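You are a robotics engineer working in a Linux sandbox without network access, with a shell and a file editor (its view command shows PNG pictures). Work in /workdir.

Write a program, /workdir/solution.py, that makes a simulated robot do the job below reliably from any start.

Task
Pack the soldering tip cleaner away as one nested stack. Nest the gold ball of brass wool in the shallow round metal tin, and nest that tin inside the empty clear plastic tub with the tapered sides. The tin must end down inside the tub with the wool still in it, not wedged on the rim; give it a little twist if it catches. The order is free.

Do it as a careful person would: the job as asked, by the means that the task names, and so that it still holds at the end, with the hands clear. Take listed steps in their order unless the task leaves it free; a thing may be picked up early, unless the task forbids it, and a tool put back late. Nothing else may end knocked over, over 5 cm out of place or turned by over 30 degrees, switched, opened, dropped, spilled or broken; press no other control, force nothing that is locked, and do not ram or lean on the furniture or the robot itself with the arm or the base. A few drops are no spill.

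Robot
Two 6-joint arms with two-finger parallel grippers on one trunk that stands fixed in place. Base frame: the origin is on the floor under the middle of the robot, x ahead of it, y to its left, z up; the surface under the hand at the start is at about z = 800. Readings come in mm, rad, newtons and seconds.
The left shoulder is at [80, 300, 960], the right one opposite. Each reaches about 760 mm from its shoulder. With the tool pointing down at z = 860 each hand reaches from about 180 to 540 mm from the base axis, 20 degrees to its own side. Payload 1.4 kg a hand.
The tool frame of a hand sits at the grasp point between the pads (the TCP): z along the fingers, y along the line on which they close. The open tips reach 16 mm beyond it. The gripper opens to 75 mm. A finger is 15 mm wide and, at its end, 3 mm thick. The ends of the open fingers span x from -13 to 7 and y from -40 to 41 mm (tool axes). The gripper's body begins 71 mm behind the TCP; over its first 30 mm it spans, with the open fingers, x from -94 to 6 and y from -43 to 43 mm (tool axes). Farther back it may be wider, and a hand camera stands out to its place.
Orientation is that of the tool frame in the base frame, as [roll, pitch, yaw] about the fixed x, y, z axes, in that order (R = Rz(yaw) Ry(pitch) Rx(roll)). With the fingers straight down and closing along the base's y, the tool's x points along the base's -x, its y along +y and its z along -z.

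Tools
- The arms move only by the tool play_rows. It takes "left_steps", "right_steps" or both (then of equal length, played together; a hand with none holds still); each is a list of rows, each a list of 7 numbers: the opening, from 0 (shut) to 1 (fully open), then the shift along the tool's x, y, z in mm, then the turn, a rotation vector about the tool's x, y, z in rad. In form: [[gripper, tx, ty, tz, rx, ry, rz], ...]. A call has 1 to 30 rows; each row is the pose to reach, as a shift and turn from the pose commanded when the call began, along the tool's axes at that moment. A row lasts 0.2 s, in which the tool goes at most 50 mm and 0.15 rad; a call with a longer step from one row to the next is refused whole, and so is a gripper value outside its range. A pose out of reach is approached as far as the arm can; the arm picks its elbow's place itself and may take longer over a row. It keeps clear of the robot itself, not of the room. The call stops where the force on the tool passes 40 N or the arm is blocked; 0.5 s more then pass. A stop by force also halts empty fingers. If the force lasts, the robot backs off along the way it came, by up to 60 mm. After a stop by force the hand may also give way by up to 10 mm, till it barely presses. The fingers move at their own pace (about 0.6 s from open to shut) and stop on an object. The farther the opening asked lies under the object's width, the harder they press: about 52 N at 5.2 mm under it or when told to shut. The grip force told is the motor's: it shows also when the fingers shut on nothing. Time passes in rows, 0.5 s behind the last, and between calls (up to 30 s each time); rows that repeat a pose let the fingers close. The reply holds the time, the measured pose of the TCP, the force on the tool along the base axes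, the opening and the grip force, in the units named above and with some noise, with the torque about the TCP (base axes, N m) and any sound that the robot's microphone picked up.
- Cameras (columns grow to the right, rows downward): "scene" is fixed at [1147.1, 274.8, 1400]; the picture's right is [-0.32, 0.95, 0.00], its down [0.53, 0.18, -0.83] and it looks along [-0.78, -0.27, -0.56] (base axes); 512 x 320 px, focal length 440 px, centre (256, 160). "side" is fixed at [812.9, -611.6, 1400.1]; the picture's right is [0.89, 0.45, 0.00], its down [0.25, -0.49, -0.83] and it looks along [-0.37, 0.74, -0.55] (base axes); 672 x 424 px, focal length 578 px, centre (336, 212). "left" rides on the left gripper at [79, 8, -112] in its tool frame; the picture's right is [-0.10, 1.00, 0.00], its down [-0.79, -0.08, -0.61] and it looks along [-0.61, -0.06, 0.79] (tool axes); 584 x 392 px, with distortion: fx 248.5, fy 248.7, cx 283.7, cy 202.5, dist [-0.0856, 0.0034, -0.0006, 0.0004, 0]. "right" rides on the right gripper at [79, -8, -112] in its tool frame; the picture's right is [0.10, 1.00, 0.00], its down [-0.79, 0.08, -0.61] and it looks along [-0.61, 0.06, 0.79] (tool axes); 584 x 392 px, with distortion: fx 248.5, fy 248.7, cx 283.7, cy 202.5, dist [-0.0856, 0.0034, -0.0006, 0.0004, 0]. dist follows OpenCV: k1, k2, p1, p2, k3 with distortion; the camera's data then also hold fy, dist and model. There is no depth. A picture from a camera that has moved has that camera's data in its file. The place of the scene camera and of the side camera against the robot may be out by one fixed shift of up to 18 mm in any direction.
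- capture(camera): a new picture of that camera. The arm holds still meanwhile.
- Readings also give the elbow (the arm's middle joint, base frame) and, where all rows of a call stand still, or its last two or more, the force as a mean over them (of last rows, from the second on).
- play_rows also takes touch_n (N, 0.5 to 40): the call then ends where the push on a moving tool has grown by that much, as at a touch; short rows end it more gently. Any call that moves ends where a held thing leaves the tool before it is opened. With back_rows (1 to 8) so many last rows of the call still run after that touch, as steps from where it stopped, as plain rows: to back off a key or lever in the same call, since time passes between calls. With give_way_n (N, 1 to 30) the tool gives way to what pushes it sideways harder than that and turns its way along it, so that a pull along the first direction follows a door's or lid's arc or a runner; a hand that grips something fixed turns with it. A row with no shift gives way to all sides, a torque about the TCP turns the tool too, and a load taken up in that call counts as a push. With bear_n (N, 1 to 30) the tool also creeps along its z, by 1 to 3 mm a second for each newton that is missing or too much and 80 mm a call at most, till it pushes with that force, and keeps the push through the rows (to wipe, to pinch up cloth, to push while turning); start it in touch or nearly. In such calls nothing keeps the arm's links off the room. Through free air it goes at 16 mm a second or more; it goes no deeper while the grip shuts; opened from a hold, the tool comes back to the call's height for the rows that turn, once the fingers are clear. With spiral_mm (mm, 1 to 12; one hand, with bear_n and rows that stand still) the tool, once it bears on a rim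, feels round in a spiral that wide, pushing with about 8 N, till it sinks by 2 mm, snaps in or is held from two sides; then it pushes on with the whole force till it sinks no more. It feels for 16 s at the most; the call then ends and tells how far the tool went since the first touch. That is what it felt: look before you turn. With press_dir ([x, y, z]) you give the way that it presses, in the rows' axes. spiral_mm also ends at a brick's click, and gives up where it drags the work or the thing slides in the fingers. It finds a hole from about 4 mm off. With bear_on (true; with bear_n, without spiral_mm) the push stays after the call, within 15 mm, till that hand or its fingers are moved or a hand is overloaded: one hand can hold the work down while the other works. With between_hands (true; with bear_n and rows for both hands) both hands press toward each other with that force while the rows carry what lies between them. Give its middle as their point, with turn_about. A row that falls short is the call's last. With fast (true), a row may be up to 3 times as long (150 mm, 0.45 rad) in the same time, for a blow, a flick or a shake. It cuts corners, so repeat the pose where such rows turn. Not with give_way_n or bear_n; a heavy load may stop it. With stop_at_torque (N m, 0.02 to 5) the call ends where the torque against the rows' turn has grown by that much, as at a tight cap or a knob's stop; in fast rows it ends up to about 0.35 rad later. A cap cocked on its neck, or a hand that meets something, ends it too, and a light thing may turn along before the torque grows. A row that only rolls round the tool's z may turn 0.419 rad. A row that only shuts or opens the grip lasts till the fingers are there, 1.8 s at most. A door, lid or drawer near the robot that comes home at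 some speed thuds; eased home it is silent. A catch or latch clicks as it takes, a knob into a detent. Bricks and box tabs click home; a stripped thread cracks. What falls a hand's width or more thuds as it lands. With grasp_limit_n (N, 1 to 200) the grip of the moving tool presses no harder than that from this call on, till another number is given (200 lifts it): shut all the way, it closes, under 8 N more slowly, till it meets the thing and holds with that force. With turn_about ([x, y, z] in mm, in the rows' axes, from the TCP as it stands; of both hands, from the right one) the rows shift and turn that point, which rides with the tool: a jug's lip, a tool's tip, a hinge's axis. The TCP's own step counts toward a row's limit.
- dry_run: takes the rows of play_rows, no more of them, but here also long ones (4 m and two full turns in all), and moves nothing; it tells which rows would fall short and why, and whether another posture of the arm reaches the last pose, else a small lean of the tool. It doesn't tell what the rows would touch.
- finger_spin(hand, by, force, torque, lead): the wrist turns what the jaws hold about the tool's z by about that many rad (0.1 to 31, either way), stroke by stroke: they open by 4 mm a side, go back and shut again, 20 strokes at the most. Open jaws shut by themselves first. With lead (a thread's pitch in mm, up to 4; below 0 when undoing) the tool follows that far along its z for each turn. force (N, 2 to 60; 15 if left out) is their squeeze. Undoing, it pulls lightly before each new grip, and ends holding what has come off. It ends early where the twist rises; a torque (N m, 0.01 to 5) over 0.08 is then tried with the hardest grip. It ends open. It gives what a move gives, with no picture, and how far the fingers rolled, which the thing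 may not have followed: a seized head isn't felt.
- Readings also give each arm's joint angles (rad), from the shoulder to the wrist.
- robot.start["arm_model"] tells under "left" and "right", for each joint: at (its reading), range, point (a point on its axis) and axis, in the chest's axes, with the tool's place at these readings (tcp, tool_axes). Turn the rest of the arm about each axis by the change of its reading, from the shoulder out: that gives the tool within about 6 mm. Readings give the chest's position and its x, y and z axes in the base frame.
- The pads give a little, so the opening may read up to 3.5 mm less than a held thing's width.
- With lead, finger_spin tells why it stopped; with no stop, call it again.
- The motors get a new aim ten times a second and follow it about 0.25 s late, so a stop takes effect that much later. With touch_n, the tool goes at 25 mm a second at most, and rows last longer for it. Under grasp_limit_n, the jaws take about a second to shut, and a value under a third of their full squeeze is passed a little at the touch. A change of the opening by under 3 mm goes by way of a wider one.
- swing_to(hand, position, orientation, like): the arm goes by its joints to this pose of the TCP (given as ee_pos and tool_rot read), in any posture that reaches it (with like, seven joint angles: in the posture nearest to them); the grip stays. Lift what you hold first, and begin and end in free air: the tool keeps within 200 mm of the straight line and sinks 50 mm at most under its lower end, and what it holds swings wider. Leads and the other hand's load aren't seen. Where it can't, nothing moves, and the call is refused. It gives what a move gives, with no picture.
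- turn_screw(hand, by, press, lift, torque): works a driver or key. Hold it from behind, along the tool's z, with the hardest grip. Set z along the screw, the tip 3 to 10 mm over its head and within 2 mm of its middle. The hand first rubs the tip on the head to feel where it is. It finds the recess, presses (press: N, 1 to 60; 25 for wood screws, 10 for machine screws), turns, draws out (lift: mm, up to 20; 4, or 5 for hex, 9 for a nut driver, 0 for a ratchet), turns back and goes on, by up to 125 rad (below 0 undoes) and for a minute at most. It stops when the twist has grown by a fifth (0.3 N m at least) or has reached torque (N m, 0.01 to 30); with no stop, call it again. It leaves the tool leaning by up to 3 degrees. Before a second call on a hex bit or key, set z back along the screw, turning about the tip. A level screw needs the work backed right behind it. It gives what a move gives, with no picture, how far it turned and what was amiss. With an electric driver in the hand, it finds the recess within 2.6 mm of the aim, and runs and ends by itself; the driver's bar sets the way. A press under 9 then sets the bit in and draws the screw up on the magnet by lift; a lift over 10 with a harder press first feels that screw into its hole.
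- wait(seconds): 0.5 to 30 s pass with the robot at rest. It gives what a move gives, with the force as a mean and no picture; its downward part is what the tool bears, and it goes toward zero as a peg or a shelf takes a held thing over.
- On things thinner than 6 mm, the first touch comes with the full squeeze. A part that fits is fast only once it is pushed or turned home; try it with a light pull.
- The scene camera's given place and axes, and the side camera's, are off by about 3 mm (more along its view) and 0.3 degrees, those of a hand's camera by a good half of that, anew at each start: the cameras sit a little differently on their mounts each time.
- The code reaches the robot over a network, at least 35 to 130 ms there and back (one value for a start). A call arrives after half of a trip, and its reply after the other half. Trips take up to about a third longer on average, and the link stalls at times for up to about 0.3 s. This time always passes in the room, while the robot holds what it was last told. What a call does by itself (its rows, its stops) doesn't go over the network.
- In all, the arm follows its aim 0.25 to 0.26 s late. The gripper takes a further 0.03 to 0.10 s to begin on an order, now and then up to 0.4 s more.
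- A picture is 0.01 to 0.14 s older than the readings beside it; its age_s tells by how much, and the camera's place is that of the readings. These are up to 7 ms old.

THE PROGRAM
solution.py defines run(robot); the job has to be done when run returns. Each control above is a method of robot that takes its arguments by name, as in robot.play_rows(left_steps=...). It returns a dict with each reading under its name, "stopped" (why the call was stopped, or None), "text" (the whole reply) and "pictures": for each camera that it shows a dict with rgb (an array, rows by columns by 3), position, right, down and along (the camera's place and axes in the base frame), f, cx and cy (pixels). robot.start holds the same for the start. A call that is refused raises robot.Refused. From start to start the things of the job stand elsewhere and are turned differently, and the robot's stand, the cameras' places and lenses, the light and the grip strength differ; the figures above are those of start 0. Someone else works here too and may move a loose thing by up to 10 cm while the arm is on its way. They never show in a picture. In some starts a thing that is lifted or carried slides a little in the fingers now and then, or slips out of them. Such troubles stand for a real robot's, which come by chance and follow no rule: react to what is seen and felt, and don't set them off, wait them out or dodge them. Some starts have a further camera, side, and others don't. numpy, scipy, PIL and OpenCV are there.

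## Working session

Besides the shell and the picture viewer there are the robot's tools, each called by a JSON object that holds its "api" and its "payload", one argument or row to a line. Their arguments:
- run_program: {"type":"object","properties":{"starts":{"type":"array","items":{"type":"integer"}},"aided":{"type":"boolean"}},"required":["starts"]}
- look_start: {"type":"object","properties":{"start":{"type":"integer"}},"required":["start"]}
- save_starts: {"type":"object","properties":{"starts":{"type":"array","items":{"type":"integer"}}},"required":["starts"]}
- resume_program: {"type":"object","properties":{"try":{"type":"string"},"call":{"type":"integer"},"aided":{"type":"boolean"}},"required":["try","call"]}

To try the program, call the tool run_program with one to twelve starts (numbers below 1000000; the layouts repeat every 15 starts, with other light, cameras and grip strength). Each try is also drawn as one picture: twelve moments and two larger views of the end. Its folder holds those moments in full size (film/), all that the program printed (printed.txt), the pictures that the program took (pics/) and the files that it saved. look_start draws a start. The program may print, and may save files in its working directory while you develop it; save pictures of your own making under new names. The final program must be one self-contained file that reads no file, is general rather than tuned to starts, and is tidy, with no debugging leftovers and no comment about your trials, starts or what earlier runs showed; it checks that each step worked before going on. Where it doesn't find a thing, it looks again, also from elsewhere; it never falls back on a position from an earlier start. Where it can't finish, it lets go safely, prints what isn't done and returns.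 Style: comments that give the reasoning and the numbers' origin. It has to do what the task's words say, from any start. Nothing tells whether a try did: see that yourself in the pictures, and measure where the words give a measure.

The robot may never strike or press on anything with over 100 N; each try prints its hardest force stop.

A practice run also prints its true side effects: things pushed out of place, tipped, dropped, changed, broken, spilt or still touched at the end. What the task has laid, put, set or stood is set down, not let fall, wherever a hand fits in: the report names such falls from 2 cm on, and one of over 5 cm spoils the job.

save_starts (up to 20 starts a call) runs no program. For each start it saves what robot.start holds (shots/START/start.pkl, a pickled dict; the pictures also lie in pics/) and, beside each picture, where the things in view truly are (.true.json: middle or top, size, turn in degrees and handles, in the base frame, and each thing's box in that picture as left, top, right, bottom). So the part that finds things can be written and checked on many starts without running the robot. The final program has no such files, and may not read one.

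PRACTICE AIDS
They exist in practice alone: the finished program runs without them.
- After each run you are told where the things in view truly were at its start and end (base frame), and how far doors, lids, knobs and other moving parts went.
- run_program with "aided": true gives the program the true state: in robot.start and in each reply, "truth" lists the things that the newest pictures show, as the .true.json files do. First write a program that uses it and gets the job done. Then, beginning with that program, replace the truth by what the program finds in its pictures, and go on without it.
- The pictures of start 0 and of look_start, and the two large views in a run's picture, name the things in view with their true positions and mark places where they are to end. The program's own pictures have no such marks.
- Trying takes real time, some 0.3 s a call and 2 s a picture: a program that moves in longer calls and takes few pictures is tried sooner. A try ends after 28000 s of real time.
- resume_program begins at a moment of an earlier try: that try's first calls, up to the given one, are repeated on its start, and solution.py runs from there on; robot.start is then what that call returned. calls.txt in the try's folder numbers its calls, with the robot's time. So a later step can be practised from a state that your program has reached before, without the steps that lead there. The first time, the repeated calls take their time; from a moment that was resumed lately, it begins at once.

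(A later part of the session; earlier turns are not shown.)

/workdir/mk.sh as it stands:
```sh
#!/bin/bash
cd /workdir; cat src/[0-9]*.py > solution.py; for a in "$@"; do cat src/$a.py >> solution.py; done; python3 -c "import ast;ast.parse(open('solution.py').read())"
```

```bash
cd /workdir; for s in 0 1 4 5; do echo "== $s"; grep -v "fit \|match\|search" runs/022_start$s/notes.txt | cut -c1-190; done
```

```text
== 0
9 mount [ 1.4  2.6 -3.9]
33 PICKED wool right tilt 46 skew -0.0 tips up 11.0 fwd 1.7 lat 0.5 w 50.4 ool623,-120,813/0 tin630,0,812/0 tub642,123,824/0
42 sunk True [-1.1  0.2 -4.1] ool630,0,841/1 tin630,0,812/0 tub642,123,824/0
44 sunk True [ 0.1 -0.5 -4.2] ool631,1,841/1 tin630,0,812/0 tub642,123,824/0
44 aimed tips up 11.0 fwd 1.9 lat 0.5 w 50.4 ool631,1,841/1 tin630,0,812/0 tub642,123,824/0
56 sunk False [9.5 5.2 5.5] ool640,6,838/1 tin631,1,812/0 tub642,123,824/0
65 sunk True [-2.5 -1.7 -4.5] ool627,-1,842/2 tin631,1,812/0 tub642,123,824/0
70 sunk True [-1.9 -2.3 -4.5] ool627,-1,839/2 tin631,1,812/0 tub642,123,824/0
70 aimed tips up 11.0 fwd 2.1 lat 0.5 w 50.4 ool627,-1,839/2 tin631,1,812/0 tub642,123,824/0
73 sunk True [-0.7 -0.9  0.4] ool628,0,831/2 tin630,1,812/0 tub642,123,824/0
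78 RELEASED ool630,1,817/0 tin630,1,812/0 tub642,123,824/0
80 seated True ool630,1,817/0 tin630,1,812/0 tub642,123,824/0
91 mount [-1.9 -0.1  1. ]
117 PICKED full left tilt 48 skew 0.0 tips up 11.8 fwd -0.7 lat -1.7 w 59.1 ool630,2,817/0 tin631,3,813/0 tub642,123,824/0
129 sunk True [ 1.  -1.2 -4.4] ool643,125,873/0 tin644,125,869/0 tub642,123,824/0
132 sunk True [-0.9  0.7 -5.3] ool641,125,871/1 tin641,126,867/1 tub642,123,824/0
132 aimed tips up 11.8 fwd -0.5 lat -1.7 w 59.1 ool641,125,871/1 tin641,126,867/1 tub642,123,824/0
138 sunk True [-1.7  0.6 -0.9] ool640,125,844/2 tin641,126,840/2 tub642,123,824/0
142 RELEASED ool640,126,821/0 tin640,126,816/0 tub643,125,824/0
144 seated True ool640,126,821/0 tin640,126,816/0 tub643,125,824/0
147 END ool640,126,821/0 tin640,126,816/0 tub643,125,824/0
== 1
9 mount [ 0.2 -1.4 -1.9]
37 PICKED wool right tilt 48 skew -0.0 tips up 13.0 fwd 2.9 lat 1.1 w 50.0 ool650,-61,813/0 tin612,38,812/0 tub642,173,824/0
47 sunk True [-2.3 -0.6 -3.8] ool610,38,841/2 tin612,38,812/0 tub642,173,824/0
49 sunk True [-0.4  0.4 -2.7] ool612,39,842/1 tin612,38,812/0 tub642,173,824/0
49 aimed tips up 13.0 fwd 3.0 lat 1.1 w 50.0 ool612,39,842/1 tin612,38,812/0 tub642,173,824/0
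52 sunk True [-1.8 -0.1  0.2] ool611,39,829/2 tin612,38,812/0 tub642,173,824/0
57 RELEASED ool611,39,817/0 tin612,38,812/0 tub642,173,824/0
59 seated True ool611,39,817/0 tin612,38,812/0 tub642,173,824/0
69 mount [-0.  -2.3  0.1]
92 PICKED full left tilt 43 skew 0.0 tips up 14.9 fwd -0.4 lat 2.0 w 58.1 ool610,35,817/0 tin610,35,813/0 tub642,173,824/0
93 TROUBLE aim the left arm was stopped: stopped in row 10 (left hand): the held thing left the tool; the ool605,30,817/0 tin605,30,812/0 tub642,173,824/0
102 mount [ 0.3 -2.5  0.6]
104 seated True ool605,30,817/0 tin605,30,812/0 tub642,173,824/0
129 PICKED full left tilt 43 skew -0.0 tips up 16.3 fwd -3.4 lat 2.1 w 57.1 ool605,29,817/0 tin604,29,813/0 tub642,173,824/0
139 sunk True [ 1.8 -0.7  0.2] ool644,174,875/1 tin644,174,870/1 tub642,173,824/0
141 sunk True [-0.4  0.8 -2.9] ool642,174,872/1 tin642,174,867/1 tub642,173,824/0
141 aimed tips up 16.3 fwd -3.4 lat 2.1 w 57.1 ool642,174,872/1 tin642,174,867/1 tub642,173,824/0
151 sunk True [ 1.1 -1.2  0.5] ool645,174,837/2 tin644,174,832/2 tub642,173,824/0
155 RELEASED ool643,175,821/0 tin643,174,816/0 tub642,174,824/0
157 seated True ool643,175,821/0 tin643,174,816/0 tub642,174,824/0
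160 END ool643,175,821/0 tin643,174,816/0 tub642,174,824/0
== 4
9 mount [-0.   0.7 -0.3]
19 mount [ 0.3 -3.7 -4.9]
45 PICKED wool right tilt 51 skew -0.0 tips up 10.4 fwd 0.7 lat -2.9 w 49.0 ool680,-76,813/0 tin630,50,812/0 tub642,173,824/0
54 sunk True [-0.5 -1.8 -0.7] ool629,50,844/1 tin630,50,812/0 tub642,173,824/0
57 sunk True [-0.1  0.2 -1.5] ool630,51,843/1 tin630,50,812/0 tub642,173,824/0
57 aimed tips up 10.4 fwd 0.9 lat -2.9 w 49.0 ool630,51,843/1 tin630,50,812/0 tub642,173,824/0
61 sunk True [-0.8 -0.7 -0.5] ool629,50,831/2 tin630,50,812/0 tub642,173,824/0
65 RELEASED ool630,50,817/0 tin630,50,812/0 tub642,173,824/0
67 seated True ool630,50,817/0 tin630,50,812/0 tub642,173,824/0
95 PICKED full left tilt 46 skew 0.0 tips up 13.8 fwd -3.3 lat -1.4 w 58.8 ool631,51,817/0 tin631,51,812/0 tub642,173,824/0
104 sunk True [-0.6 -0.4 -0.1] ool642,174,875/0 tin642,174,870/0 tub642,173,824/0
106 sunk True [-0.6  0.6  0.3] ool642,174,875/0 tin642,174,870/0 tub642,173,824/0
106 aimed tips up 13.8 fwd -3.4 lat -1.4 w 58.8 ool642,174,875/0 tin642,174,870/0 tub642,173,824/0
114 sunk True [-0.3 -0.2 -0.7] ool643,173,840/2 tin643,174,835/2 tub642,173,824/0
118 RELEASED ool643,173,821/0 tin642,174,816/0 tub642,174,824/0
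120 seated True ool643,173,821/0 tin642,174,816/0 tub642,174,824/0
123 END ool643,173,821/0 tin642,174,816/0 tub642,174,824/0
== 5
9 mount [ 2.5  0.2 -3.7]
19 mount [-1.2 -3.1  1.1]
49 PICKED wool right tilt 51 skew -0.0 tips up 10.0 fwd -1.6 lat 0.4 w 49.2 ool665,-47,813/0 tin572,135,812/0 tub692,173,824/0
61 sunk True [-0.8 -0.6 -5.7] ool571,134,840/1 tin572,135,812/0 tub692,173,824/0
63 sunk True [-1.  -0.2 -6.8] ool572,135,838/1 tin572,135,812/0 tub692,173,824/0
63 aimed tips up 10.0 fwd -1.4 lat 0.4 w 49.2 ool572,135,838/1 tin572,135,812/0 tub692,173,824/0
66 sunk True [-0.6 -0.1  0.2] ool572,136,831/1 tin572,135,812/0 tub692,173,824/0
70 RELEASED ool572,134,817/0 tin572,135,812/0 tub692,173,824/0
72 seated True ool572,134,817/0 tin572,135,812/0 tub692,173,824/0
100 PICKED full left tilt 51 skew -0.0 tips up 16.3 fwd 1.5 lat 0.5 w 57.8 ool572,134,817/0 tin572,135,813/0 tub692,173,824/0
104 TROUBLE aim the left arm was stopped: stopped in row 15 (left hand): the held thing left the tool; the ool690,175,821/0 tin689,175,816/0 tub692,173,824/0
113 mount [-1.  -2.9  1.1]
115 seated True ool690,175,821/0 tin689,175,816/0 tub692,173,824/0
118 END ool690,175,821/0 tin689,175,816/0 tub692,173,824/0
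```

```bash
cd /workdir; ./mk.sh dev
```

```text
(no output)
```

{"api": "run_program", "payload": {
  "starts": [2,3,6,7,8,9,10,11,12,13,14],
  "aided": true
}}

```text
start 2: the program ran to its end; ended at 269 s after 175 calls; force stops 0; side effects: none; picture: runs/023_start2/film.png
truly, at the start (base frame, mm): brass wool middle [687.0, -185.0, 813.0], turned 178.0 degrees; tip cleaner tin middle [630.0, -50.0, 812.0], turned -90.0 degrees; plastic tub middle [642.0, 73.0, 824.0], turned -137.0 degrees; rechargeable battery middle [510.0, 298.0, 828.0], turned -38.0 degrees; rechargeable battery middle [508.0, 276.0, 828.0], turned -15.0 degrees; rechargeable battery middle [511.0, 319.0, 828.0], turned -61.0 degrees; rechargeable battery middle [513.0, 341.0, 828.0], turned -84.0 degrees; cross-head terminal screw middle [523.0, -306.0, 828.0], turned to 0.0 degrees (shut 0.0, open 340.0); battery rack middle [512.0, 330.0, 808.0], turned -94.0 degrees; slotted terminal screw middle [527.0, -274.0, 828.0], turned to 0.0 degrees (shut 0.0, open 340.0); rechargeable battery middle [514.0, 362.0, 828.0], turned -107.0 degrees; terminal block middle [525.0, -290.0, 813.0], turned -97.0 degrees; rechargeable battery middle [516.0, 384.0, 828.0], turned -130.0 degrees; cleaning brush middle [515.0, -430.0, 817.0], turned -78.0 degrees; repair form pad middle [529.0, 176.0, 803.0], turned -97.0 degrees; radio board middle [535.0, -165.0, 809.0], turned -114.0 degrees
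truly, at the end (base frame, mm): brass wool middle [639.0, 76.0, 821.0], turned -165.0 degrees; tip cleaner tin middle [639.0, 76.0, 816.0], turned -75.0 degrees; plastic tub middle [642.0, 74.0, 824.0], turned -137.0 degrees; rechargeable battery middle [510.0, 298.0, 828.0], turned -38.0 degrees; rechargeable battery middle [508.0, 276.0, 828.0], turned -15.0 degrees; rechargeable battery middle [511.0, 319.0, 828.0], turned -61.0 degrees; rechargeable battery middle [513.0, 341.0, 828.0], turned -84.0 degrees; cross-head terminal screw middle [523.0, -306.0, 828.0], turned to 0.0 degrees (shut 0.0, open 340.0); slotted terminal screw middle [527.0, -274.0, 828.0], turned to 0.0 degrees (shut 0.0, open 340.0); rechargeable battery middle [514.0, 362.0, 828.0], turned -107.0 degrees; battery rack middle [512.0, 330.0, 808.0], turned -94.0 degrees; terminal block middle [525.0, -290.0, 813.0], turned -97.0 degrees; rechargeable battery middle [516.0, 384.0, 828.0], turned -130.0 degrees; cleaning brush middle [515.0, -430.0, 817.0], turned -78.0 degrees; repair form pad middle [529.0, 176.0, 803.0], turned -97.0 degrees; radio board middle [535.0, -165.0, 809.0], turned -114.0 degrees
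truly, parts that move: cross-head terminal screw turns from 0 (shut) to 340 (open) degrees: 0 at the start, 0 to 0 on the way, 0 at the end; slotted terminal screw turns from 0 (shut) to 340 (open) degrees: 0 at the start, 0 to 0 on the way, 0 at the end; pouch zip slides from 0 (shut) to 110 (open) mm: 0 at the start, 0 to 0 on the way, 0 at the end; tool pouch lid turns from 0 (shut) to 160 (open) degrees: -0 at the start, -0 to -0 on the way, -0 at the end; bit case latch turns from 0 (shut) to 75 (open) degrees: 0 at the start, 0 to 0 on the way, 0 at the end; bit case lid turns from 0 (shut) to 150 (open) degrees: -0 at the start, -0 to -0 on the way, -0 at the end
T: the wool has been moved
T: the left arm was stopped: stopped in row 10 (left hand): the held thin
The wool is in the tin, and the tin is in the tub.

start 3: the program ran to its end; ended at 384 s after 280 calls; force stops 0; side effects: none; picture: runs/023_start3/film.png
truly, at the start (base frame, mm): brass wool middle [626.0, 77.0, 813.0], turned -163.0 degrees; tip cleaner tin middle [620.0, -50.0, 812.0], turned 90.0 degrees; plastic tub middle [608.0, -173.0, 824.0], turned 43.0 degrees; orange-ringed screwdriver bit middle [418.0, -328.0, 815.0], turned 46.0 degrees; yellow-ringed screwdriver bit middle [424.0, -334.0, 815.0], turned 46.0 degrees; green-ringed screwdriver bit middle [444.0, -289.0, 815.0], turned 46.0 degrees; black-ringed screwdriver bit middle [430.0, -340.0, 815.0], turned 46.0 degrees; cross-head screwdriver middle [400.0, -233.0, 813.0], turned 45.0 degrees; fuse box lid middle [353.0, 368.0, 840.0], turned to -0.0 degrees (shut 0.0, open 110.0); sticky note middle [467.0, -280.0, 824.0], turned 46.0 degrees; white-ringed screwdriver bit middle [468.0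, -312.0, 815.0], turned 46.0 degrees; fuse box middle [353.0, 368.0, 827.0], turned 0.0 degrees; bit case lid middle [468.0, -272.0, 821.0], turned to -0.0 degrees (shut 0.0, open 150.0); bit case middle [466.0, -271.0, 810.0], turned 46.0 degrees; wire offcut middle [361.0, -359.0, 800.0], turned 90.0 degrees; pump plunger middle [328.0, 252.0, 807.0], slid to -0.0 (shut 0.0, open 18.0)
truly, at the end (base frame, mm): brass wool middle [604.0, -175.0, 821.0], turned 174.0 degrees; tip cleaner tin middle [604.0, -175.0, 816.0], turned 87.0 degrees; plastic tub middle [607.0, -174.0, 824.0], turned 43.0 degrees; orange-ringed screwdriver bit middle [418.0, -328.0, 815.0], turned 46.0 degrees; fuse box lid middle [353.0, 368.0, 840.0], turned to -0.0 degrees (shut 0.0, open 110.0); black-ringed screwdriver bit middle [430.0, -340.0, 815.0], turned 46.0 degrees; cross-head screwdriver middle [400.0, -233.0, 813.0], turned 45.0 degrees; sticky note middle [467.0, -280.0, 824.0], turned 46.0 degrees; bit case lid middle [468.0, -272.0, 821.0], turned to -0.0 degrees (shut 0.0, open 150.0); fuse box middle [353.0, 368.0, 827.0], turned 0.0 degrees; white-ringed screwdriver bit middle [468.0, -312.0, 815.0], turned 46.0 degrees; bit case middle [466.0, -271.0, 810.0], turned 46.0 degrees; wire offcut middle [361.0, -359.0, 800.0], turned 90.0 degrees; ratchet screwdriver middle [336.0, 329.0, 828.0], turned 9.0 degrees; pump plunger middle [328.0, 252.0, 807.0], slid to -0.0 (shut 0.0, open 18.0); soldering iron middle [380.0, 216.0, 817.0], turned 10.0 degrees
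truly, parts that move: fuse box lid turns from 0 (shut) to 110 (open) degrees: -0 at the start, -0 to -0 on the way, -0 at the end; bit case lid turns from 0 (shut) to 150 (open) degrees: -0 at the start, -0 to -0 on the way, -0 at the end; pump plunger slides from 0 (shut) to 18 (open) mm: -0 at the start, -0 to -0 on the way, -0 at the end; soldering iron switch slides from 0 (shut) to 6 (open) mm: -0 at the start, -0 to -0 on the way, -0 at the end; multimeter dial turns from 0 (shut) to 180 (open) degrees: 0 at the start, 0 to 0 on the way, 0 at the end; heat-sink clip jaw turns from 0 (shut) to 22 (open) degrees: -0 at the start, -0 to -0 on the way, -0 at the end; bit case latch turns from 0 (shut) to 75 (open) degrees: 0 at the start, 0 to 0 on the way, 0 at the end; tool pouch lid turns from 0 (shut) to 160 (open) degrees: -0 at the start, -0 to -0 on the way, -0 at the end
T: the right arm was stopped: stopped in row 10 (right hand): the held th
T: the right arm was stopped: stopped in row 10 (right hand): the held th
T: the right arm was stopped: stopped in row 10 (right hand): the held th
T: the right arm was stopped: stopped in row 3 (right hand): the held thi
The wool is in the tin, and the tin is in the tub.

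start 6: the program ran to its end; ended at 159 s after 126 calls; force stops 0; side effects: none; picture: runs/023_start6/film.png
truly, at the start (base frame, mm): brass wool middle [663.0, -119.0, 813.0], turned 1.0 degrees; tip cleaner tin middle [670.0, 5.0, 812.0], turned 94.0 degrees; plastic tub middle [692.0, 123.0, 824.0], turned -137.0 degrees; rechargeable battery middle [558.0, 326.0, 828.0], turned -15.0 degrees; rechargeable battery middle [560.0, 348.0, 828.0], turned -38.0 degrees; rechargeable battery middle [561.0, 369.0, 828.0], turned -61.0 degrees; cross-head terminal screw middle [573.0, -256.0, 828.0], turned to 0.0 degrees (shut 0.0, open 340.0); cleaning brush middle [565.0, -380.0, 817.0], turned -78.0 degrees; rechargeable battery middle [563.0, 391.0, 828.0], turned -84.0 degrees; battery rack middle [562.0, 380.0, 808.0], turned -94.0 degrees; terminal block middle [575.0, -240.0, 813.0], turned -97.0 degrees; slotted terminal screw middle [577.0, -224.0, 828.0], turned to 0.0 degrees (shut 0.0, open 340.0); rechargeable battery middle [564.0, 412.0, 828.0], turned -107.0 degrees; repair form pad middle [579.0, 226.0, 803.0], turned -97.0 degrees; lid middle [660.0, -350.0, 847.0], turned -120.0 degrees; flux jar middle [660.0, -350.0, 825.0], turned -120.0 degrees
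truly, at the end (base frame, mm): brass wool middle [690.0, 123.0, 821.0], turned 15.0 degrees; tip cleaner tin middle [689.0, 123.0, 816.0], turned 105.0 degrees; plastic tub middle [691.0, 123.0, 824.0], turned -136.0 degrees; rechargeable battery middle [558.0, 326.0, 828.0], turned -15.0 degrees; rechargeable battery middle [560.0, 348.0, 828.0], turned -38.0 degrees; rechargeable battery middle [561.0, 369.0, 828.0], turned -61.0 degrees; cross-head terminal screw middle [573.0, -256.0, 828.0], turned to 0.0 degrees (shut 0.0, open 340.0); rechargeable battery middle [563.0, 391.0, 828.0], turned -84.0 degrees; cleaning brush middle [565.0, -380.0, 817.0], turned -78.0 degrees; slotted terminal screw middle [577.0, -224.0, 828.0], turned to 0.0 degrees (shut 0.0, open 340.0); battery rack middle [562.0, 380.0, 808.0], turned -94.0 degrees; terminal block middle [575.0, -240.0, 813.0], turned -97.0 degrees; rechargeable battery middle [564.0, 412.0, 828.0], turned -107.0 degrees; repair form pad middle [579.0, 226.0, 803.0], turned -97.0 degrees; rechargeable battery middle [566.0, 434.0, 828.0], turned -130.0 degrees; lid middle [660.0, -350.0, 847.0], turned -120.0 degrees
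truly, parts that move: cross-head terminal screw turns from 0 (shut) to 340 (open) degrees: 0 at the start, 0 to 0 on the way, 0 at the end; slotted terminal screw turns from 0 (shut) to 340 (open) degrees: 0 at the start, 0 to 0 on the way, 0 at the end; pouch zip slides from 0 (shut) to 110 (open) mm: 0 at the start, 0 to 0 on the way, 0 at the end; bit case latch turns from 0 (shut) to 75 (open) degrees: 0 at the start, 0 to 0 on the way, 0 at the end; bit case lid turns from 0 (shut) to 150 (open) degrees: -0 at the start, -0 to -0 on the way, -0 at the end
The wool is in the tin, and the tin is in the tub.

start 7: the program ran to its end; ended at 182 s after 128 calls; force stops 0; side effects: none; picture: runs/023_start7/film.png
truly, at the start (base frame, mm): brass wool middle [673.0, -79.0, 813.0], turned -95.0 degrees; tip cleaner tin middle [630.0, 43.0, 812.0], turned -91.0 degrees; plastic tub middle [642.0, 173.0, 824.0], turned -137.0 degrees; cleaning brush middle [515.0, -330.0, 817.0], turned -78.0 degrees; rechargeable battery middle [508.0, 376.0, 828.0], turned -15.0 degrees; repair form pad middle [529.0, 276.0, 803.0], turned -97.0 degrees; rechargeable battery middle [510.0, 398.0, 828.0], turned -38.0 degrees; cross-head terminal screw middle [523.0, -206.0, 828.0], turned to 0.0 degrees (shut 0.0, open 340.0); rechargeable battery middle [511.0, 419.0, 828.0], turned -61.0 degrees; terminal block middle [525.0, -190.0, 813.0], turned -97.0 degrees; battery rack middle [512.0, 430.0, 808.0], turned -94.0 degrees; rechargeable battery middle [513.0, 441.0, 828.0], turned -84.0 degrees; slotted terminal screw middle [527.0, -174.0, 828.0], turned to 0.0 degrees (shut 0.0, open 340.0); rechargeable battery middle [514.0, 462.0, 828.0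], turned -107.0 degrees; lid middle [610.0, -300.0, 847.0], turned -120.0 degrees; flux jar middle [610.0, -300.0, 825.0], turned -120.0 degrees
truly, at the end (base frame, mm): brass wool middle [641.0, 175.0, 821.0], turned -84.0 degrees; tip cleaner tin middle [642.0, 175.0, 816.0], turned -79.0 degrees; plastic tub middle [643.0, 174.0, 824.0], turned -137.0 degrees; cleaning brush middle [515.0, -330.0, 817.0], turned -78.0 degrees; rechargeable battery middle [508.0, 376.0, 828.0], turned -15.0 degrees; rechargeable battery middle [510.0, 398.0, 828.0], turned -38.0 degrees; cross-head terminal screw middle [523.0, -206.0, 828.0], turned to 0.0 degrees (shut 0.0, open 340.0); repair form pad middle [529.0, 276.0, 803.0], turned -97.0 degrees; rechargeable battery middle [511.0, 419.0, 828.0], turned -61.0 degrees; slotted terminal screw middle [527.0, -174.0, 828.0], turned to 0.0 degrees (shut 0.0, open 340.0); terminal block middle [525.0, -190.0, 813.0], turned -97.0 degrees; rechargeable battery middle [513.0, 441.0, 828.0], turned -84.0 degrees; battery rack middle [512.0, 430.0, 808.0], turned -94.0 degrees; lid middle [610.0, -300.0, 847.0], turned -120.0 degrees; rechargeable battery middle [514.0, 462.0, 828.0], turned -107.0 degrees; flux jar middle [610.0, -300.0, 825.0], turned -120.0 degrees
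truly, parts that move: cross-head terminal screw turns from 0 (shut) to 340 (open) degrees: 0 at the start, 0 to 0 on the way, 0 at the end; slotted terminal screw turns from 0 (shut) to 340 (open) degrees: 0 at the start, 0 to 0 on the way, 0 at the end; pouch zip slides from 0 (shut) to 110 (open) mm: 0 at the start, 0 to 0 on the way, 0 at the end; tool pouch lid turns from 0 (shut) to 160 (open) degrees: -0 at the start, -0 to -0 on the way, -0 at the end; bit case latch turns from 0 (shut) to 75 (open) degrees: 0 at the start, 0 to 0 on the way, 0 at the end; bit case lid turns from 0 (shut) to 150 (open) degrees: -0 at the start, -0 to -0 on the way, -0 at the end
The wool is in the tin, and the tin is in the tub.

start 8: the program ran to its end; ended at 179 s after 125 calls; force stops 0; side effects: none; picture: runs/023_start8/film.png
truly, at the start (base frame, mm): brass wool middle [623.0, -115.0, 813.0], turned -57.0 degrees; tip cleaner tin middle [617.0, 13.0, 812.0], turned -81.0 degrees; plastic tub middle [642.0, 123.0, 824.0], turned -137.0 degrees; rechargeable battery middle [508.0, 326.0, 828.0], turned -15.0 degrees; rechargeable battery middle [510.0, 348.0, 828.0], turned -38.0 degrees; rechargeable battery middle [511.0, 369.0, 828.0], turned -61.0 degrees; cross-head terminal screw middle [523.0, -256.0, 828.0], turned to 0.0 degrees (shut 0.0, open 340.0); cleaning brush middle [515.0, -380.0, 817.0], turned -78.0 degrees; rechargeable battery middle [513.0, 391.0, 828.0], turned -84.0 degrees; battery rack middle [512.0, 380.0, 808.0], turned -94.0 degrees; terminal block middle [525.0, -240.0, 813.0], turned -97.0 degrees; slotted terminal screw middle [527.0, -224.0, 828.0], turned to 0.0 degrees (shut 0.0, open 340.0); repair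 form pad middle [529.0, 226.0, 803.0], turned -97.0 degrees; rechargeable battery middle [514.0, 412.0, 828.0], turned -107.0 degrees; rechargeable battery middle [516.0, 434.0, 828.0], turned -130.0 degrees; lid middle [610.0, -350.0, 847.0], turned -120.0 degrees
truly, at the end (base frame, mm): brass wool middle [641.0, 125.0, 821.0], turned -41.0 degrees; tip cleaner tin middle [641.0, 125.0, 816.0], turned -71.0 degrees; plastic tub middle [642.0, 124.0, 824.0], turned -137.0 degrees; rechargeable battery middle [508.0, 326.0, 828.0], turned -15.0 degrees; rechargeable battery middle [510.0, 348.0, 828.0], turned -38.0 degrees; rechargeable battery middle [511.0, 369.0, 828.0], turned -61.0 degrees; cross-head terminal screw middle [523.0, -256.0, 828.0], turned to 0.0 degrees (shut 0.0, open 340.0); rechargeable battery middle [513.0, 391.0, 828.0], turned -84.0 degrees; cleaning brush middle [515.0, -380.0, 817.0], turned -78.0 degrees; slotted terminal screw middle [527.0, -224.0, 828.0], turned to 0.0 degrees (shut 0.0, open 340.0); battery rack middle [512.0, 380.0, 808.0], turned -94.0 degrees; terminal block middle [525.0, -240.0, 813.0], turned -97.0 degrees; rechargeable battery middle [514.0, 412.0, 828.0], turned -107.0 degrees; repair form pad middle [529.0, 226.0, 803.0], turned -97.0 degrees; rechargeable battery middle [516.0, 434.0, 828.0], turned -130.0 degrees; lid middle [610.0, -350.0, 847.0], turned -120.0 degrees
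truly, parts that move: cross-head terminal screw turns from 0 (shut) to 340 (open) degrees: 0 at the start, 0 to 0 on the way, 0 at the end; slotted terminal screw turns from 0 (shut) to 340 (open) degrees: 0 at the start, 0 to 0 on the way, 0 at the end; pouch zip slides from 0 (shut) to 110 (open) mm: 0 at the start, 0 to 0 on the way, 0 at the end; tool pouch lid turns from 0 (shut) to 160 (open) degrees: -0 at the start, -0 to -0 on the way, -0 at the end; bit case latch turns from 0 (shut) to 75 (open) degrees: 0 at the start, 0 to 0 on the way, 0 at the end; bit case lid turns from 0 (shut) to 150 (open) degrees: -0 at the start, -0 to -0 on the way, -0 at the end
The wool is in the tin, and the tin is in the tub.

start 9: the program ran to its end; ended at 176 s after 122 calls; force stops 0; side effects: none; picture: runs/023_start9/film.png
truly, at the start (base frame, mm): brass wool middle [655.0, -72.0, 813.0], turned -93.0 degrees; tip cleaner tin middle [630.0, 50.0, 812.0], turned -90.0 degrees; plastic tub middle [642.0, 173.0, 824.0], turned -137.0 degrees; cleaning brush middle [515.0, -330.0, 817.0], turned -78.0 degrees; rechargeable battery middle [508.0, 376.0, 828.0], turned -15.0 degrees; repair form pad middle [529.0, 276.0, 803.0], turned -97.0 degrees; rechargeable battery middle [510.0, 398.0, 828.0], turned -38.0 degrees; cross-head terminal screw middle [523.0, -206.0, 828.0], turned to 0.0 degrees (shut 0.0, open 340.0); rechargeable battery middle [511.0, 419.0, 828.0], turned -61.0 degrees; terminal block middle [525.0, -190.0, 813.0], turned -97.0 degrees; slotted terminal screw middle [527.0, -174.0, 828.0], turned to 0.0 degrees (shut 0.0, open 340.0); battery rack middle [512.0, 430.0, 808.0], turned -94.0 degrees; rechargeable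 battery middle [513.0, 441.0, 828.0], turned -84.0 degrees; rechargeable battery middle [514.0, 462.0, 828.0], turned -107.0 degrees; lid middle [610.0, -300.0, 847.0], turned -120.0 degrees; flux jar middle [610.0, -300.0, 825.0], turned -120.0 degrees
truly, at the end (base frame, mm): brass wool middle [643.0, 175.0, 821.0], turned -97.0 degrees; tip cleaner tin middle [644.0, 175.0, 816.0], turned -89.0 degrees; plastic tub middle [642.0, 174.0, 824.0], turned -138.0 degrees; cleaning brush middle [515.0, -330.0, 817.0], turned -78.0 degrees; rechargeable battery middle [508.0, 376.0, 828.0], turned -15.0 degrees; rechargeable battery middle [510.0, 398.0, 828.0], turned -38.0 degrees; cross-head terminal screw middle [523.0, -206.0, 828.0], turned to 0.0 degrees (shut 0.0, open 340.0); repair form pad middle [529.0, 276.0, 803.0], turned -97.0 degrees; rechargeable battery middle [511.0, 419.0, 828.0], turned -61.0 degrees; slotted terminal screw middle [527.0, -174.0, 828.0], turned to 0.0 degrees (shut 0.0, open 340.0); terminal block middle [525.0, -190.0, 813.0], turned -97.0 degrees; rechargeable battery middle [513.0, 441.0, 828.0], turned -84.0 degrees; battery rack middle [512.0, 430.0, 808.0], turned -94.0 degrees; lid middle [610.0, -300.0, 847.0], turned -120.0 degrees; rechargeable battery middle [514.0, 462.0, 828.0], turned -107.0 degrees; flux jar middle [610.0, -300.0, 825.0], turned -120.0 degrees
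truly, parts that move: cross-head terminal screw turns from 0 (shut) to 340 (open) degrees: 0 at the start, 0 to 0 on the way, 0 at the end; slotted terminal screw turns from 0 (shut) to 340 (open) degrees: 0 at the start, 0 to 0 on the way, 0 at the end; pouch zip slides from 0 (shut) to 110 (open) mm: 0 at the start, 0 to 0 on the way, 0 at the end; tool pouch lid turns from 0 (shut) to 160 (open) degrees: -0 at the start, -0 to -0 on the way, -0 at the end; bit case latch turns from 0 (shut) to 75 (open) degrees: 0 at the start, 0 to 0 on the way, 0 at the end; bit case lid turns from 0 (shut) to 150 (open) degrees: -0 at the start, -0 to -0 on the way, -0 at the end
The wool is in the tin, and the tin is in the tub.

start 10: the program ran to its end; ended at 170 s after 120 calls; force stops 0; side effects: none; picture: runs/023_start10/film.png
truly, at the start (base frame, mm): brass wool middle [659.0, 1.0, 813.0], turned 178.0 degrees; tip cleaner tin middle [575.0, 79.0, 812.0], turned -3.0 degrees; plastic tub middle [692.0, 123.0, 824.0], turned -137.0 degrees; rechargeable battery middle [558.0, 326.0, 828.0], turned -15.0 degrees; rechargeable battery middle [560.0, 348.0, 828.0], turned -38.0 degrees; rechargeable battery middle [561.0, 369.0, 828.0], turned -61.0 degrees; cleaning brush middle [565.0, -380.0, 817.0], turned -78.0 degrees; rechargeable battery middle [563.0, 391.0, 828.0], turned -84.0 degrees; battery rack middle [562.0, 380.0, 808.0], turned -94.0 degrees; terminal block middle [575.0, -240.0, 813.0], turned -97.0 degrees; rechargeable battery middle [564.0, 412.0, 828.0], turned -107.0 degrees; repair form pad middle [579.0, 226.0, 803.0], turned -97.0 degrees; rechargeable battery middle [566.0, 434.0, 828.0], turned -130.0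 degrees; lid middle [660.0, -350.0, 847.0], turned -120.0 degrees; flux jar middle [660.0, -350.0, 825.0], turned -120.0 degrees; radio board middle [585.0, -115.0, 809.0], turned -114.0 degrees
truly, at the end (base frame, mm): brass wool middle [688.0, 126.0, 821.0], turned -171.0 degrees; tip cleaner tin middle [689.0, 126.0, 816.0], turned 5.0 degrees; plastic tub middle [693.0, 124.0, 824.0], turned -137.0 degrees; rechargeable battery middle [558.0, 326.0, 828.0], turned -15.0 degrees; rechargeable battery middle [560.0, 348.0, 828.0], turned -38.0 degrees; cross-head terminal screw middle [573.0, -256.0, 828.0], turned to 0.0 degrees (shut 0.0, open 340.0); rechargeable battery middle [561.0, 369.0, 828.0], turned -61.0 degrees; cleaning brush middle [565.0, -380.0, 817.0], turned -78.0 degrees; rechargeable battery middle [563.0, 391.0, 828.0], turned -84.0 degrees; slotted terminal screw middle [577.0, -224.0, 828.0], turned to 0.0 degrees (shut 0.0, open 340.0); terminal block middle [575.0, -240.0, 813.0], turned -97.0 degrees; battery rack middle [562.0, 380.0, 808.0], turned -94.0 degrees; rechargeable battery middle [564.0, 412.0, 828.0], turned -107.0 degrees; repair form pad middle [579.0, 226.0, 803.0], turned -97.0 degrees; rechargeable battery middle [566.0, 434.0, 828.0], turned -130.0 degrees; lid middle [660.0, -350.0, 847.0], turned -120.0 degrees
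truly, parts that move: slotted terminal screw turns from 0 (shut) to 340 (open) degrees: 0 at the start, 0 to 0 on the way, 0 at the end; cross-head terminal screw turns from 0 (shut) to 340 (open) degrees: 0 at the start, 0 to 0 on the way, 0 at the end; pouch zip slides from 0 (shut) to 110 (open) mm: 0 at the start, 0 to 0 on the way, 0 at the end; bit case latch turns from 0 (shut) to 75 (open) degrees: 0 at the start, 0 to 0 on the way, 0 at the end; bit case lid turns from 0 (shut) to 150 (open) degrees: -0 at the start, -0 to -0 on the way, -0 at the end
The wool is in the tin, and the tin is in the tub.

start 11: the program ran to its end; ended at 155 s after 121 calls; force stops 0; side effects: none; picture: runs/023_start11/film.png
truly, at the start (base frame, mm): brass wool middle [650.0, -110.0, 813.0], turned -90.0 degrees; tip cleaner tin middle [614.0, 8.0, 812.0], turned -24.0 degrees; plastic tub middle [642.0, 123.0, 824.0], turned -137.0 degrees; rechargeable battery middle [508.0, 326.0, 828.0], turned -15.0 degrees; rechargeable battery middle [510.0, 348.0, 828.0], turned -38.0 degrees; rechargeable battery middle [511.0, 369.0, 828.0], turned -61.0 degrees; cross-head terminal screw middle [523.0, -256.0, 828.0], turned to 0.0 degrees (shut 0.0, open 340.0); rechargeable battery middle [513.0, 391.0, 828.0], turned -84.0 degrees; cleaning brush middle [515.0, -380.0, 817.0], turned -78.0 degrees; battery rack middle [512.0, 380.0, 808.0], turned -94.0 degrees; terminal block middle [525.0, -240.0, 813.0], turned -97.0 degrees; slotted terminal screw middle [527.0, -224.0, 828.0], turned to 0.0 degrees (shut 0.0, open 340.0); rechargeable battery middle [514.0, 412.0, 828.0], turned -107.0 degrees; repair form pad middle [529.0, 226.0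, 803.0], turned -97.0 degrees; rechargeable battery middle [516.0, 434.0, 828.0], turned -130.0 degrees; lid middle [610.0, -350.0, 847.0], turned -120.0 degrees
truly, at the end (base frame, mm): brass wool middle [639.0, 126.0, 821.0], turned -73.0 degrees; tip cleaner tin middle [639.0, 125.0, 816.0], turned -13.0 degrees; plastic tub middle [643.0, 126.0, 824.0], turned -137.0 degrees; rechargeable battery middle [508.0, 326.0, 828.0], turned -15.0 degrees; rechargeable battery middle [510.0, 348.0, 828.0], turned -38.0 degrees; cross-head terminal screw middle [523.0, -256.0, 828.0], turned to 0.0 degrees (shut 0.0, open 340.0); rechargeable battery middle [511.0, 369.0, 828.0], turned -61.0 degrees; rechargeable battery middle [513.0, 391.0, 828.0], turned -84.0 degrees; cleaning brush middle [515.0, -380.0, 817.0], turned -78.0 degrees; slotted terminal screw middle [527.0, -224.0, 828.0], turned to 0.0 degrees (shut 0.0, open 340.0); terminal block middle [525.0, -240.0, 813.0], turned -97.0 degrees; battery rack middle [512.0, 380.0, 808.0], turned -94.0 degrees; rechargeable battery middle [514.0, 412.0, 828.0], turned -107.0 degrees; repair form pad middle [529.0, 226.0, 803.0], turned -97.0 degrees; rechargeable battery middle [516.0, 434.0, 828.0], turned -130.0 degrees; lid middle [610.0, -350.0, 847.0], turned -120.0 degrees
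truly, parts that move: cross-head terminal screw turns from 0 (shut) to 340 (open) degrees: 0 at the start, 0 to 0 on the way, 0 at the end; slotted terminal screw turns from 0 (shut) to 340 (open) degrees: 0 at the start, 0 to 0 on the way, 0 at the end; pouch zip slides from 0 (shut) to 110 (open) mm: 0 at the start, 0 to 0 on the way, 0 at the end; tool pouch lid turns from 0 (shut) to 160 (open) degrees: -0 at the start, -0 to -0 on the way, -0 at the end; bit case lid turns from 0 (shut) to 150 (open) degrees: -0 at the start, -0 to -0 on the way, -0 at the end; bit case latch turns from 0 (shut) to 75 (open) degrees: 0 at the start, 0 to 0 on the way, 0 at the end
The wool is in the tin, and the tin is in the tub.

start 12: the program ran to its end; ended at 320 s after 243 calls; force stops 0; side effects: none; picture: runs/023_start12/film.png
truly, at the start (base frame, mm): brass wool middle [616.0, -132.0, 813.0], turned -7.0 degrees; tip cleaner tin middle [630.0, 0.0, 812.0], turned -90.0 degrees; plastic tub middle [642.0, 123.0, 824.0], turned -137.0 degrees; rechargeable battery middle [508.0, 326.0, 828.0], turned -15.0 degrees; rechargeable battery middle [510.0, 348.0, 828.0], turned -38.0 degrees; rechargeable battery middle [511.0, 369.0, 828.0], turned -61.0 degrees; cross-head terminal screw middle [523.0, -256.0, 828.0], turned to 0.0 degrees (shut 0.0, open 340.0); cleaning brush middle [515.0, -380.0, 817.0], turned -78.0 degrees; rechargeable battery middle [513.0, 391.0, 828.0], turned -84.0 degrees; stripped wire middle [531.0, -257.0, 817.0], turned -7.0 degrees; battery rack middle [512.0, 380.0, 808.0], turned -94.0 degrees; terminal block middle [525.0, -240.0, 813.0], turned -97.0 degrees; slotted terminal screw middle [527.0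, -224.0, 828.0], turned to 0.0 degrees (shut 0.0, open 340.0); rechargeable battery middle [514.0, 412.0, 828.0], turned -107.0 degrees; stripped wire middle [535.0, -225.0, 817.0], turned -7.0 degrees; repair form pad middle [529.0, 226.0, 803.0], turned -97.0 degrees
truly, at the end (base frame, mm): brass wool middle [641.0, 125.0, 821.0], turned 85.0 degrees; tip cleaner tin middle [641.0, 125.0, 816.0], turned -83.0 degrees; plastic tub middle [642.0, 124.0, 824.0], turned -137.0 degrees; rechargeable battery middle [508.0, 326.0, 828.0], turned -15.0 degrees; rechargeable battery middle [510.0, 348.0, 828.0], turned -38.0 degrees; rechargeable battery middle [511.0, 369.0, 828.0], turned -61.0 degrees; cross-head terminal screw middle [523.0, -256.0, 828.0], turned to 0.0 degrees (shut 0.0, open 340.0); rechargeable battery middle [513.0, 391.0, 828.0], turned -84.0 degrees; cleaning brush middle [515.0, -380.0, 817.0], turned -78.0 degrees; slotted terminal screw middle [527.0, -224.0, 828.0], turned to 0.0 degrees (shut 0.0, open 340.0); stripped wire middle [531.0, -257.0, 817.0], turned -7.0 degrees; battery rack middle [512.0, 380.0, 808.0], turned -94.0 degrees; terminal block middle [525.0, -240.0, 813.0], turned -97.0 degrees; rechargeable battery middle [514.0, 412.0, 828.0], turned -107.0 degrees; stripped wire middle [535.0, -225.0, 817.0], turned -7.0 degrees; repair form pad middle [529.0, 226.0, 803.0], turned -97.0 degrees
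truly, parts that move: cross-head terminal screw turns from 0 (shut) to 340 (open) degrees: 0 at the start, 0 to 0 on the way, 0 at the end; slotted terminal screw turns from 0 (shut) to 340 (open) degrees: 0 at the start, 0 to 0 on the way, 0 at the end; pouch zip slides from 0 (shut) to 110 (open) mm: 0 at the start, 0 to 0 on the way, 0 at the end; bit case lid turns from 0 (shut) to 150 (open) degrees: -0 at the start, -0 to -0 on the way, -0 at the end; bit case latch turns from 0 (shut) to 75 (open) degrees: 0 at the start, 0 to 0 on the way, 0 at the end
T: the left arm was stopped: stopped in row 10 (left hand): the held thin
T: the wool did not go down into the tin
The wool is in the tin, and the tin is in the tub.

start 13: the program ran to its end; ended at 219 s after 166 calls; force stops 0; side effects: none; picture: runs/023_start13/film.png
truly, at the start (base frame, mm): brass wool middle [623.0, -126.0, 813.0], turned -180.0 degrees; tip cleaner tin middle [630.0, 0.0, 812.0], turned -90.0 degrees; plastic tub middle [642.0, 123.0, 824.0], turned -137.0 degrees; rechargeable battery middle [508.0, 326.0, 828.0], turned -15.0 degrees; rechargeable battery middle [510.0, 348.0, 828.0], turned -38.0 degrees; rechargeable battery middle [511.0, 369.0, 828.0], turned -61.0 degrees; cross-head terminal screw middle [523.0, -256.0, 828.0], turned to 0.0 degrees (shut 0.0, open 340.0); cleaning brush middle [515.0, -380.0, 817.0], turned -78.0 degrees; rechargeable battery middle [513.0, 391.0, 828.0], turned -84.0 degrees; battery rack middle [512.0, 380.0, 808.0], turned -94.0 degrees; terminal block middle [525.0, -240.0, 813.0], turned -97.0 degrees; slotted terminal screw middle [527.0, -224.0, 828.0], turned to 0.0 degrees (shut 0.0, open 340.0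); repair form pad middle [529.0, 226.0, 803.0], turned -97.0 degrees; rechargeable battery middle [514.0, 412.0, 828.0], turned -107.0 degrees; rechargeable battery middle [516.0, 434.0, 828.0], turned -130.0 degrees; lid middle [610.0, -350.0, 847.0], turned -120.0 degrees
truly, at the end (base frame, mm): brass wool middle [640.0, 124.0, 821.0], turned -162.0 degrees; tip cleaner tin middle [640.0, 124.0, 816.0], turned -81.0 degrees; plastic tub middle [643.0, 123.0, 824.0], turned -137.0 degrees; rechargeable battery middle [508.0, 326.0, 828.0], turned -15.0 degrees; rechargeable battery middle [510.0, 348.0, 828.0], turned -38.0 degrees; rechargeable battery middle [511.0, 369.0, 828.0], turned -61.0 degrees; cross-head terminal screw middle [523.0, -256.0, 828.0], turned to 0.0 degrees (shut 0.0, open 340.0); rechargeable battery middle [513.0, 391.0, 828.0], turned -84.0 degrees; cleaning brush middle [515.0, -380.0, 817.0], turned -78.0 degrees; slotted terminal screw middle [527.0, -224.0, 828.0], turned to 0.0 degrees (shut 0.0, open 340.0); battery rack middle [512.0, 380.0, 808.0], turned -94.0 degrees; terminal block middle [525.0, -240.0, 813.0], turned -97.0 degrees; rechargeable battery middle [514.0, 412.0, 828.0], turned -107.0 degrees; repair form pad middle [529.0, 226.0, 803.0], turned -97.0 degrees; rechargeable battery middle [516.0, 434.0, 828.0], turned -130.0 degrees; lid middle [610.0, -350.0, 847.0], turned -120.0 degrees
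truly, parts that move: cross-head terminal screw turns from 0 (shut) to 340 (open) degrees: 0 at the start, 0 to 0 on the way, 0 at the end; slotted terminal screw turns from 0 (shut) to 340 (open) degrees: 0 at the start, 0 to 0 on the way, 0 at the end; pouch zip slides from 0 (shut) to 110 (open) mm: 0 at the start, 0 to 0 on the way, 0 at the end; bit case latch turns from 0 (shut) to 75 (open) degrees: 0 at the start, 0 to 0 on the way, 0 at the end; bit case lid turns from 0 (shut) to 150 (open) degrees: -0 at the start, -0 to -0 on the way, -0 at the end
T: the left arm was stopped: stopped in row 11 (left hand): the held thin
The wool is in the tin, and the tin is in the tub.

start 14: the program ran to its end; ended at 327 s after 259 calls; force stops 0; side effects: none; picture: runs/023_start14/film.png
truly, at the start (base frame, mm): brass wool middle [631.0, -62.0, 813.0], turned -2.0 degrees; tip cleaner tin middle [618.0, 49.0, 812.0], turned -91.0 degrees; plastic tub middle [642.0, 173.0, 824.0], turned -137.0 degrees; cleaning brush middle [515.0, -330.0, 817.0], turned -78.0 degrees; rechargeable battery middle [508.0, 376.0, 828.0], turned -15.0 degrees; rechargeable battery middle [510.0, 398.0, 828.0], turned -38.0 degrees; repair form pad middle [529.0, 276.0, 803.0], turned -97.0 degrees; cross-head terminal screw middle [523.0, -206.0, 828.0], turned to 0.0 degrees (shut 0.0, open 340.0); rechargeable battery middle [511.0, 419.0, 828.0], turned -61.0 degrees; terminal block middle [525.0, -190.0, 813.0], turned -97.0 degrees; battery rack middle [512.0, 430.0, 808.0], turned -94.0 degrees; slotted terminal screw middle [527.0, -174.0, 828.0], turned to 0.0 degrees (shut 0.0, open 340.0); rechargeable battery middle [513.0, 441.0,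 828.0], turned -84.0 degrees; rechargeable battery middle [514.0, 462.0, 828.0], turned -107.0 degrees; lid middle [610.0, -300.0, 847.0], turned -120.0 degrees; flux jar middle [610.0, -300.0, 825.0], turned -120.0 degrees
truly, at the end (base frame, mm): brass wool middle [640.0, 176.0, 821.0], turned 10.0 degrees; tip cleaner tin middle [640.0, 176.0, 816.0], turned -80.0 degrees; plastic tub middle [642.0, 175.0, 824.0], turned -137.0 degrees; cleaning brush middle [515.0, -330.0, 817.0], turned -78.0 degrees; rechargeable battery middle [508.0, 376.0, 828.0], turned -15.0 degrees; rechargeable battery middle [510.0, 398.0, 828.0], turned -38.0 degrees; cross-head terminal screw middle [523.0, -206.0, 828.0], turned to 0.0 degrees (shut 0.0, open 340.0); repair form pad middle [529.0, 276.0, 803.0], turned -97.0 degrees; rechargeable battery middle [511.0, 419.0, 828.0], turned -61.0 degrees; slotted terminal screw middle [527.0, -174.0, 828.0], turned to 0.0 degrees (shut 0.0, open 340.0); terminal block middle [525.0, -190.0, 813.0], turned -97.0 degrees; rechargeable battery middle [513.0, 441.0, 828.0], turned -84.0 degrees; battery rack middle [512.0, 430.0, 808.0], turned -94.0 degrees; lid middle [610.0, -300.0, 847.0], turned -120.0 degrees; rechargeable battery middle [514.0, 462.0, 828.0], turned -107.0 degrees; flux jar middle [610.0, -300.0, 825.0], turned -120.0 degrees
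truly, parts that move: cross-head terminal screw turns from 0 (shut) to 340 (open) degrees: 0 at the start, 0 to 0 on the way, 0 at the end; slotted terminal screw turns from 0 (shut) to 340 (open) degrees: 0 at the start, 0 to 0 on the way, 0 at the end; pouch zip slides from 0 (shut) to 110 (open) mm: 0 at the start, 0 to 0 on the way, 0 at the end; tool pouch lid turns from 0 (shut) to 160 (open) degrees: -0 at the start, -0 to -0 on the way, -0 at the end; bit case latch turns from 0 (shut) to 75 (open) degrees: 0 at the start, 0 to 0 on the way, 0 at the end; bit case lid turns from 0 (shut) to 150 (open) degrees: -0 at the start, -0 to -0 on the way, -0 at the end
T: the wool does not come to rest over the tin
The wool is in the tin, and the tin is in the tub.
```

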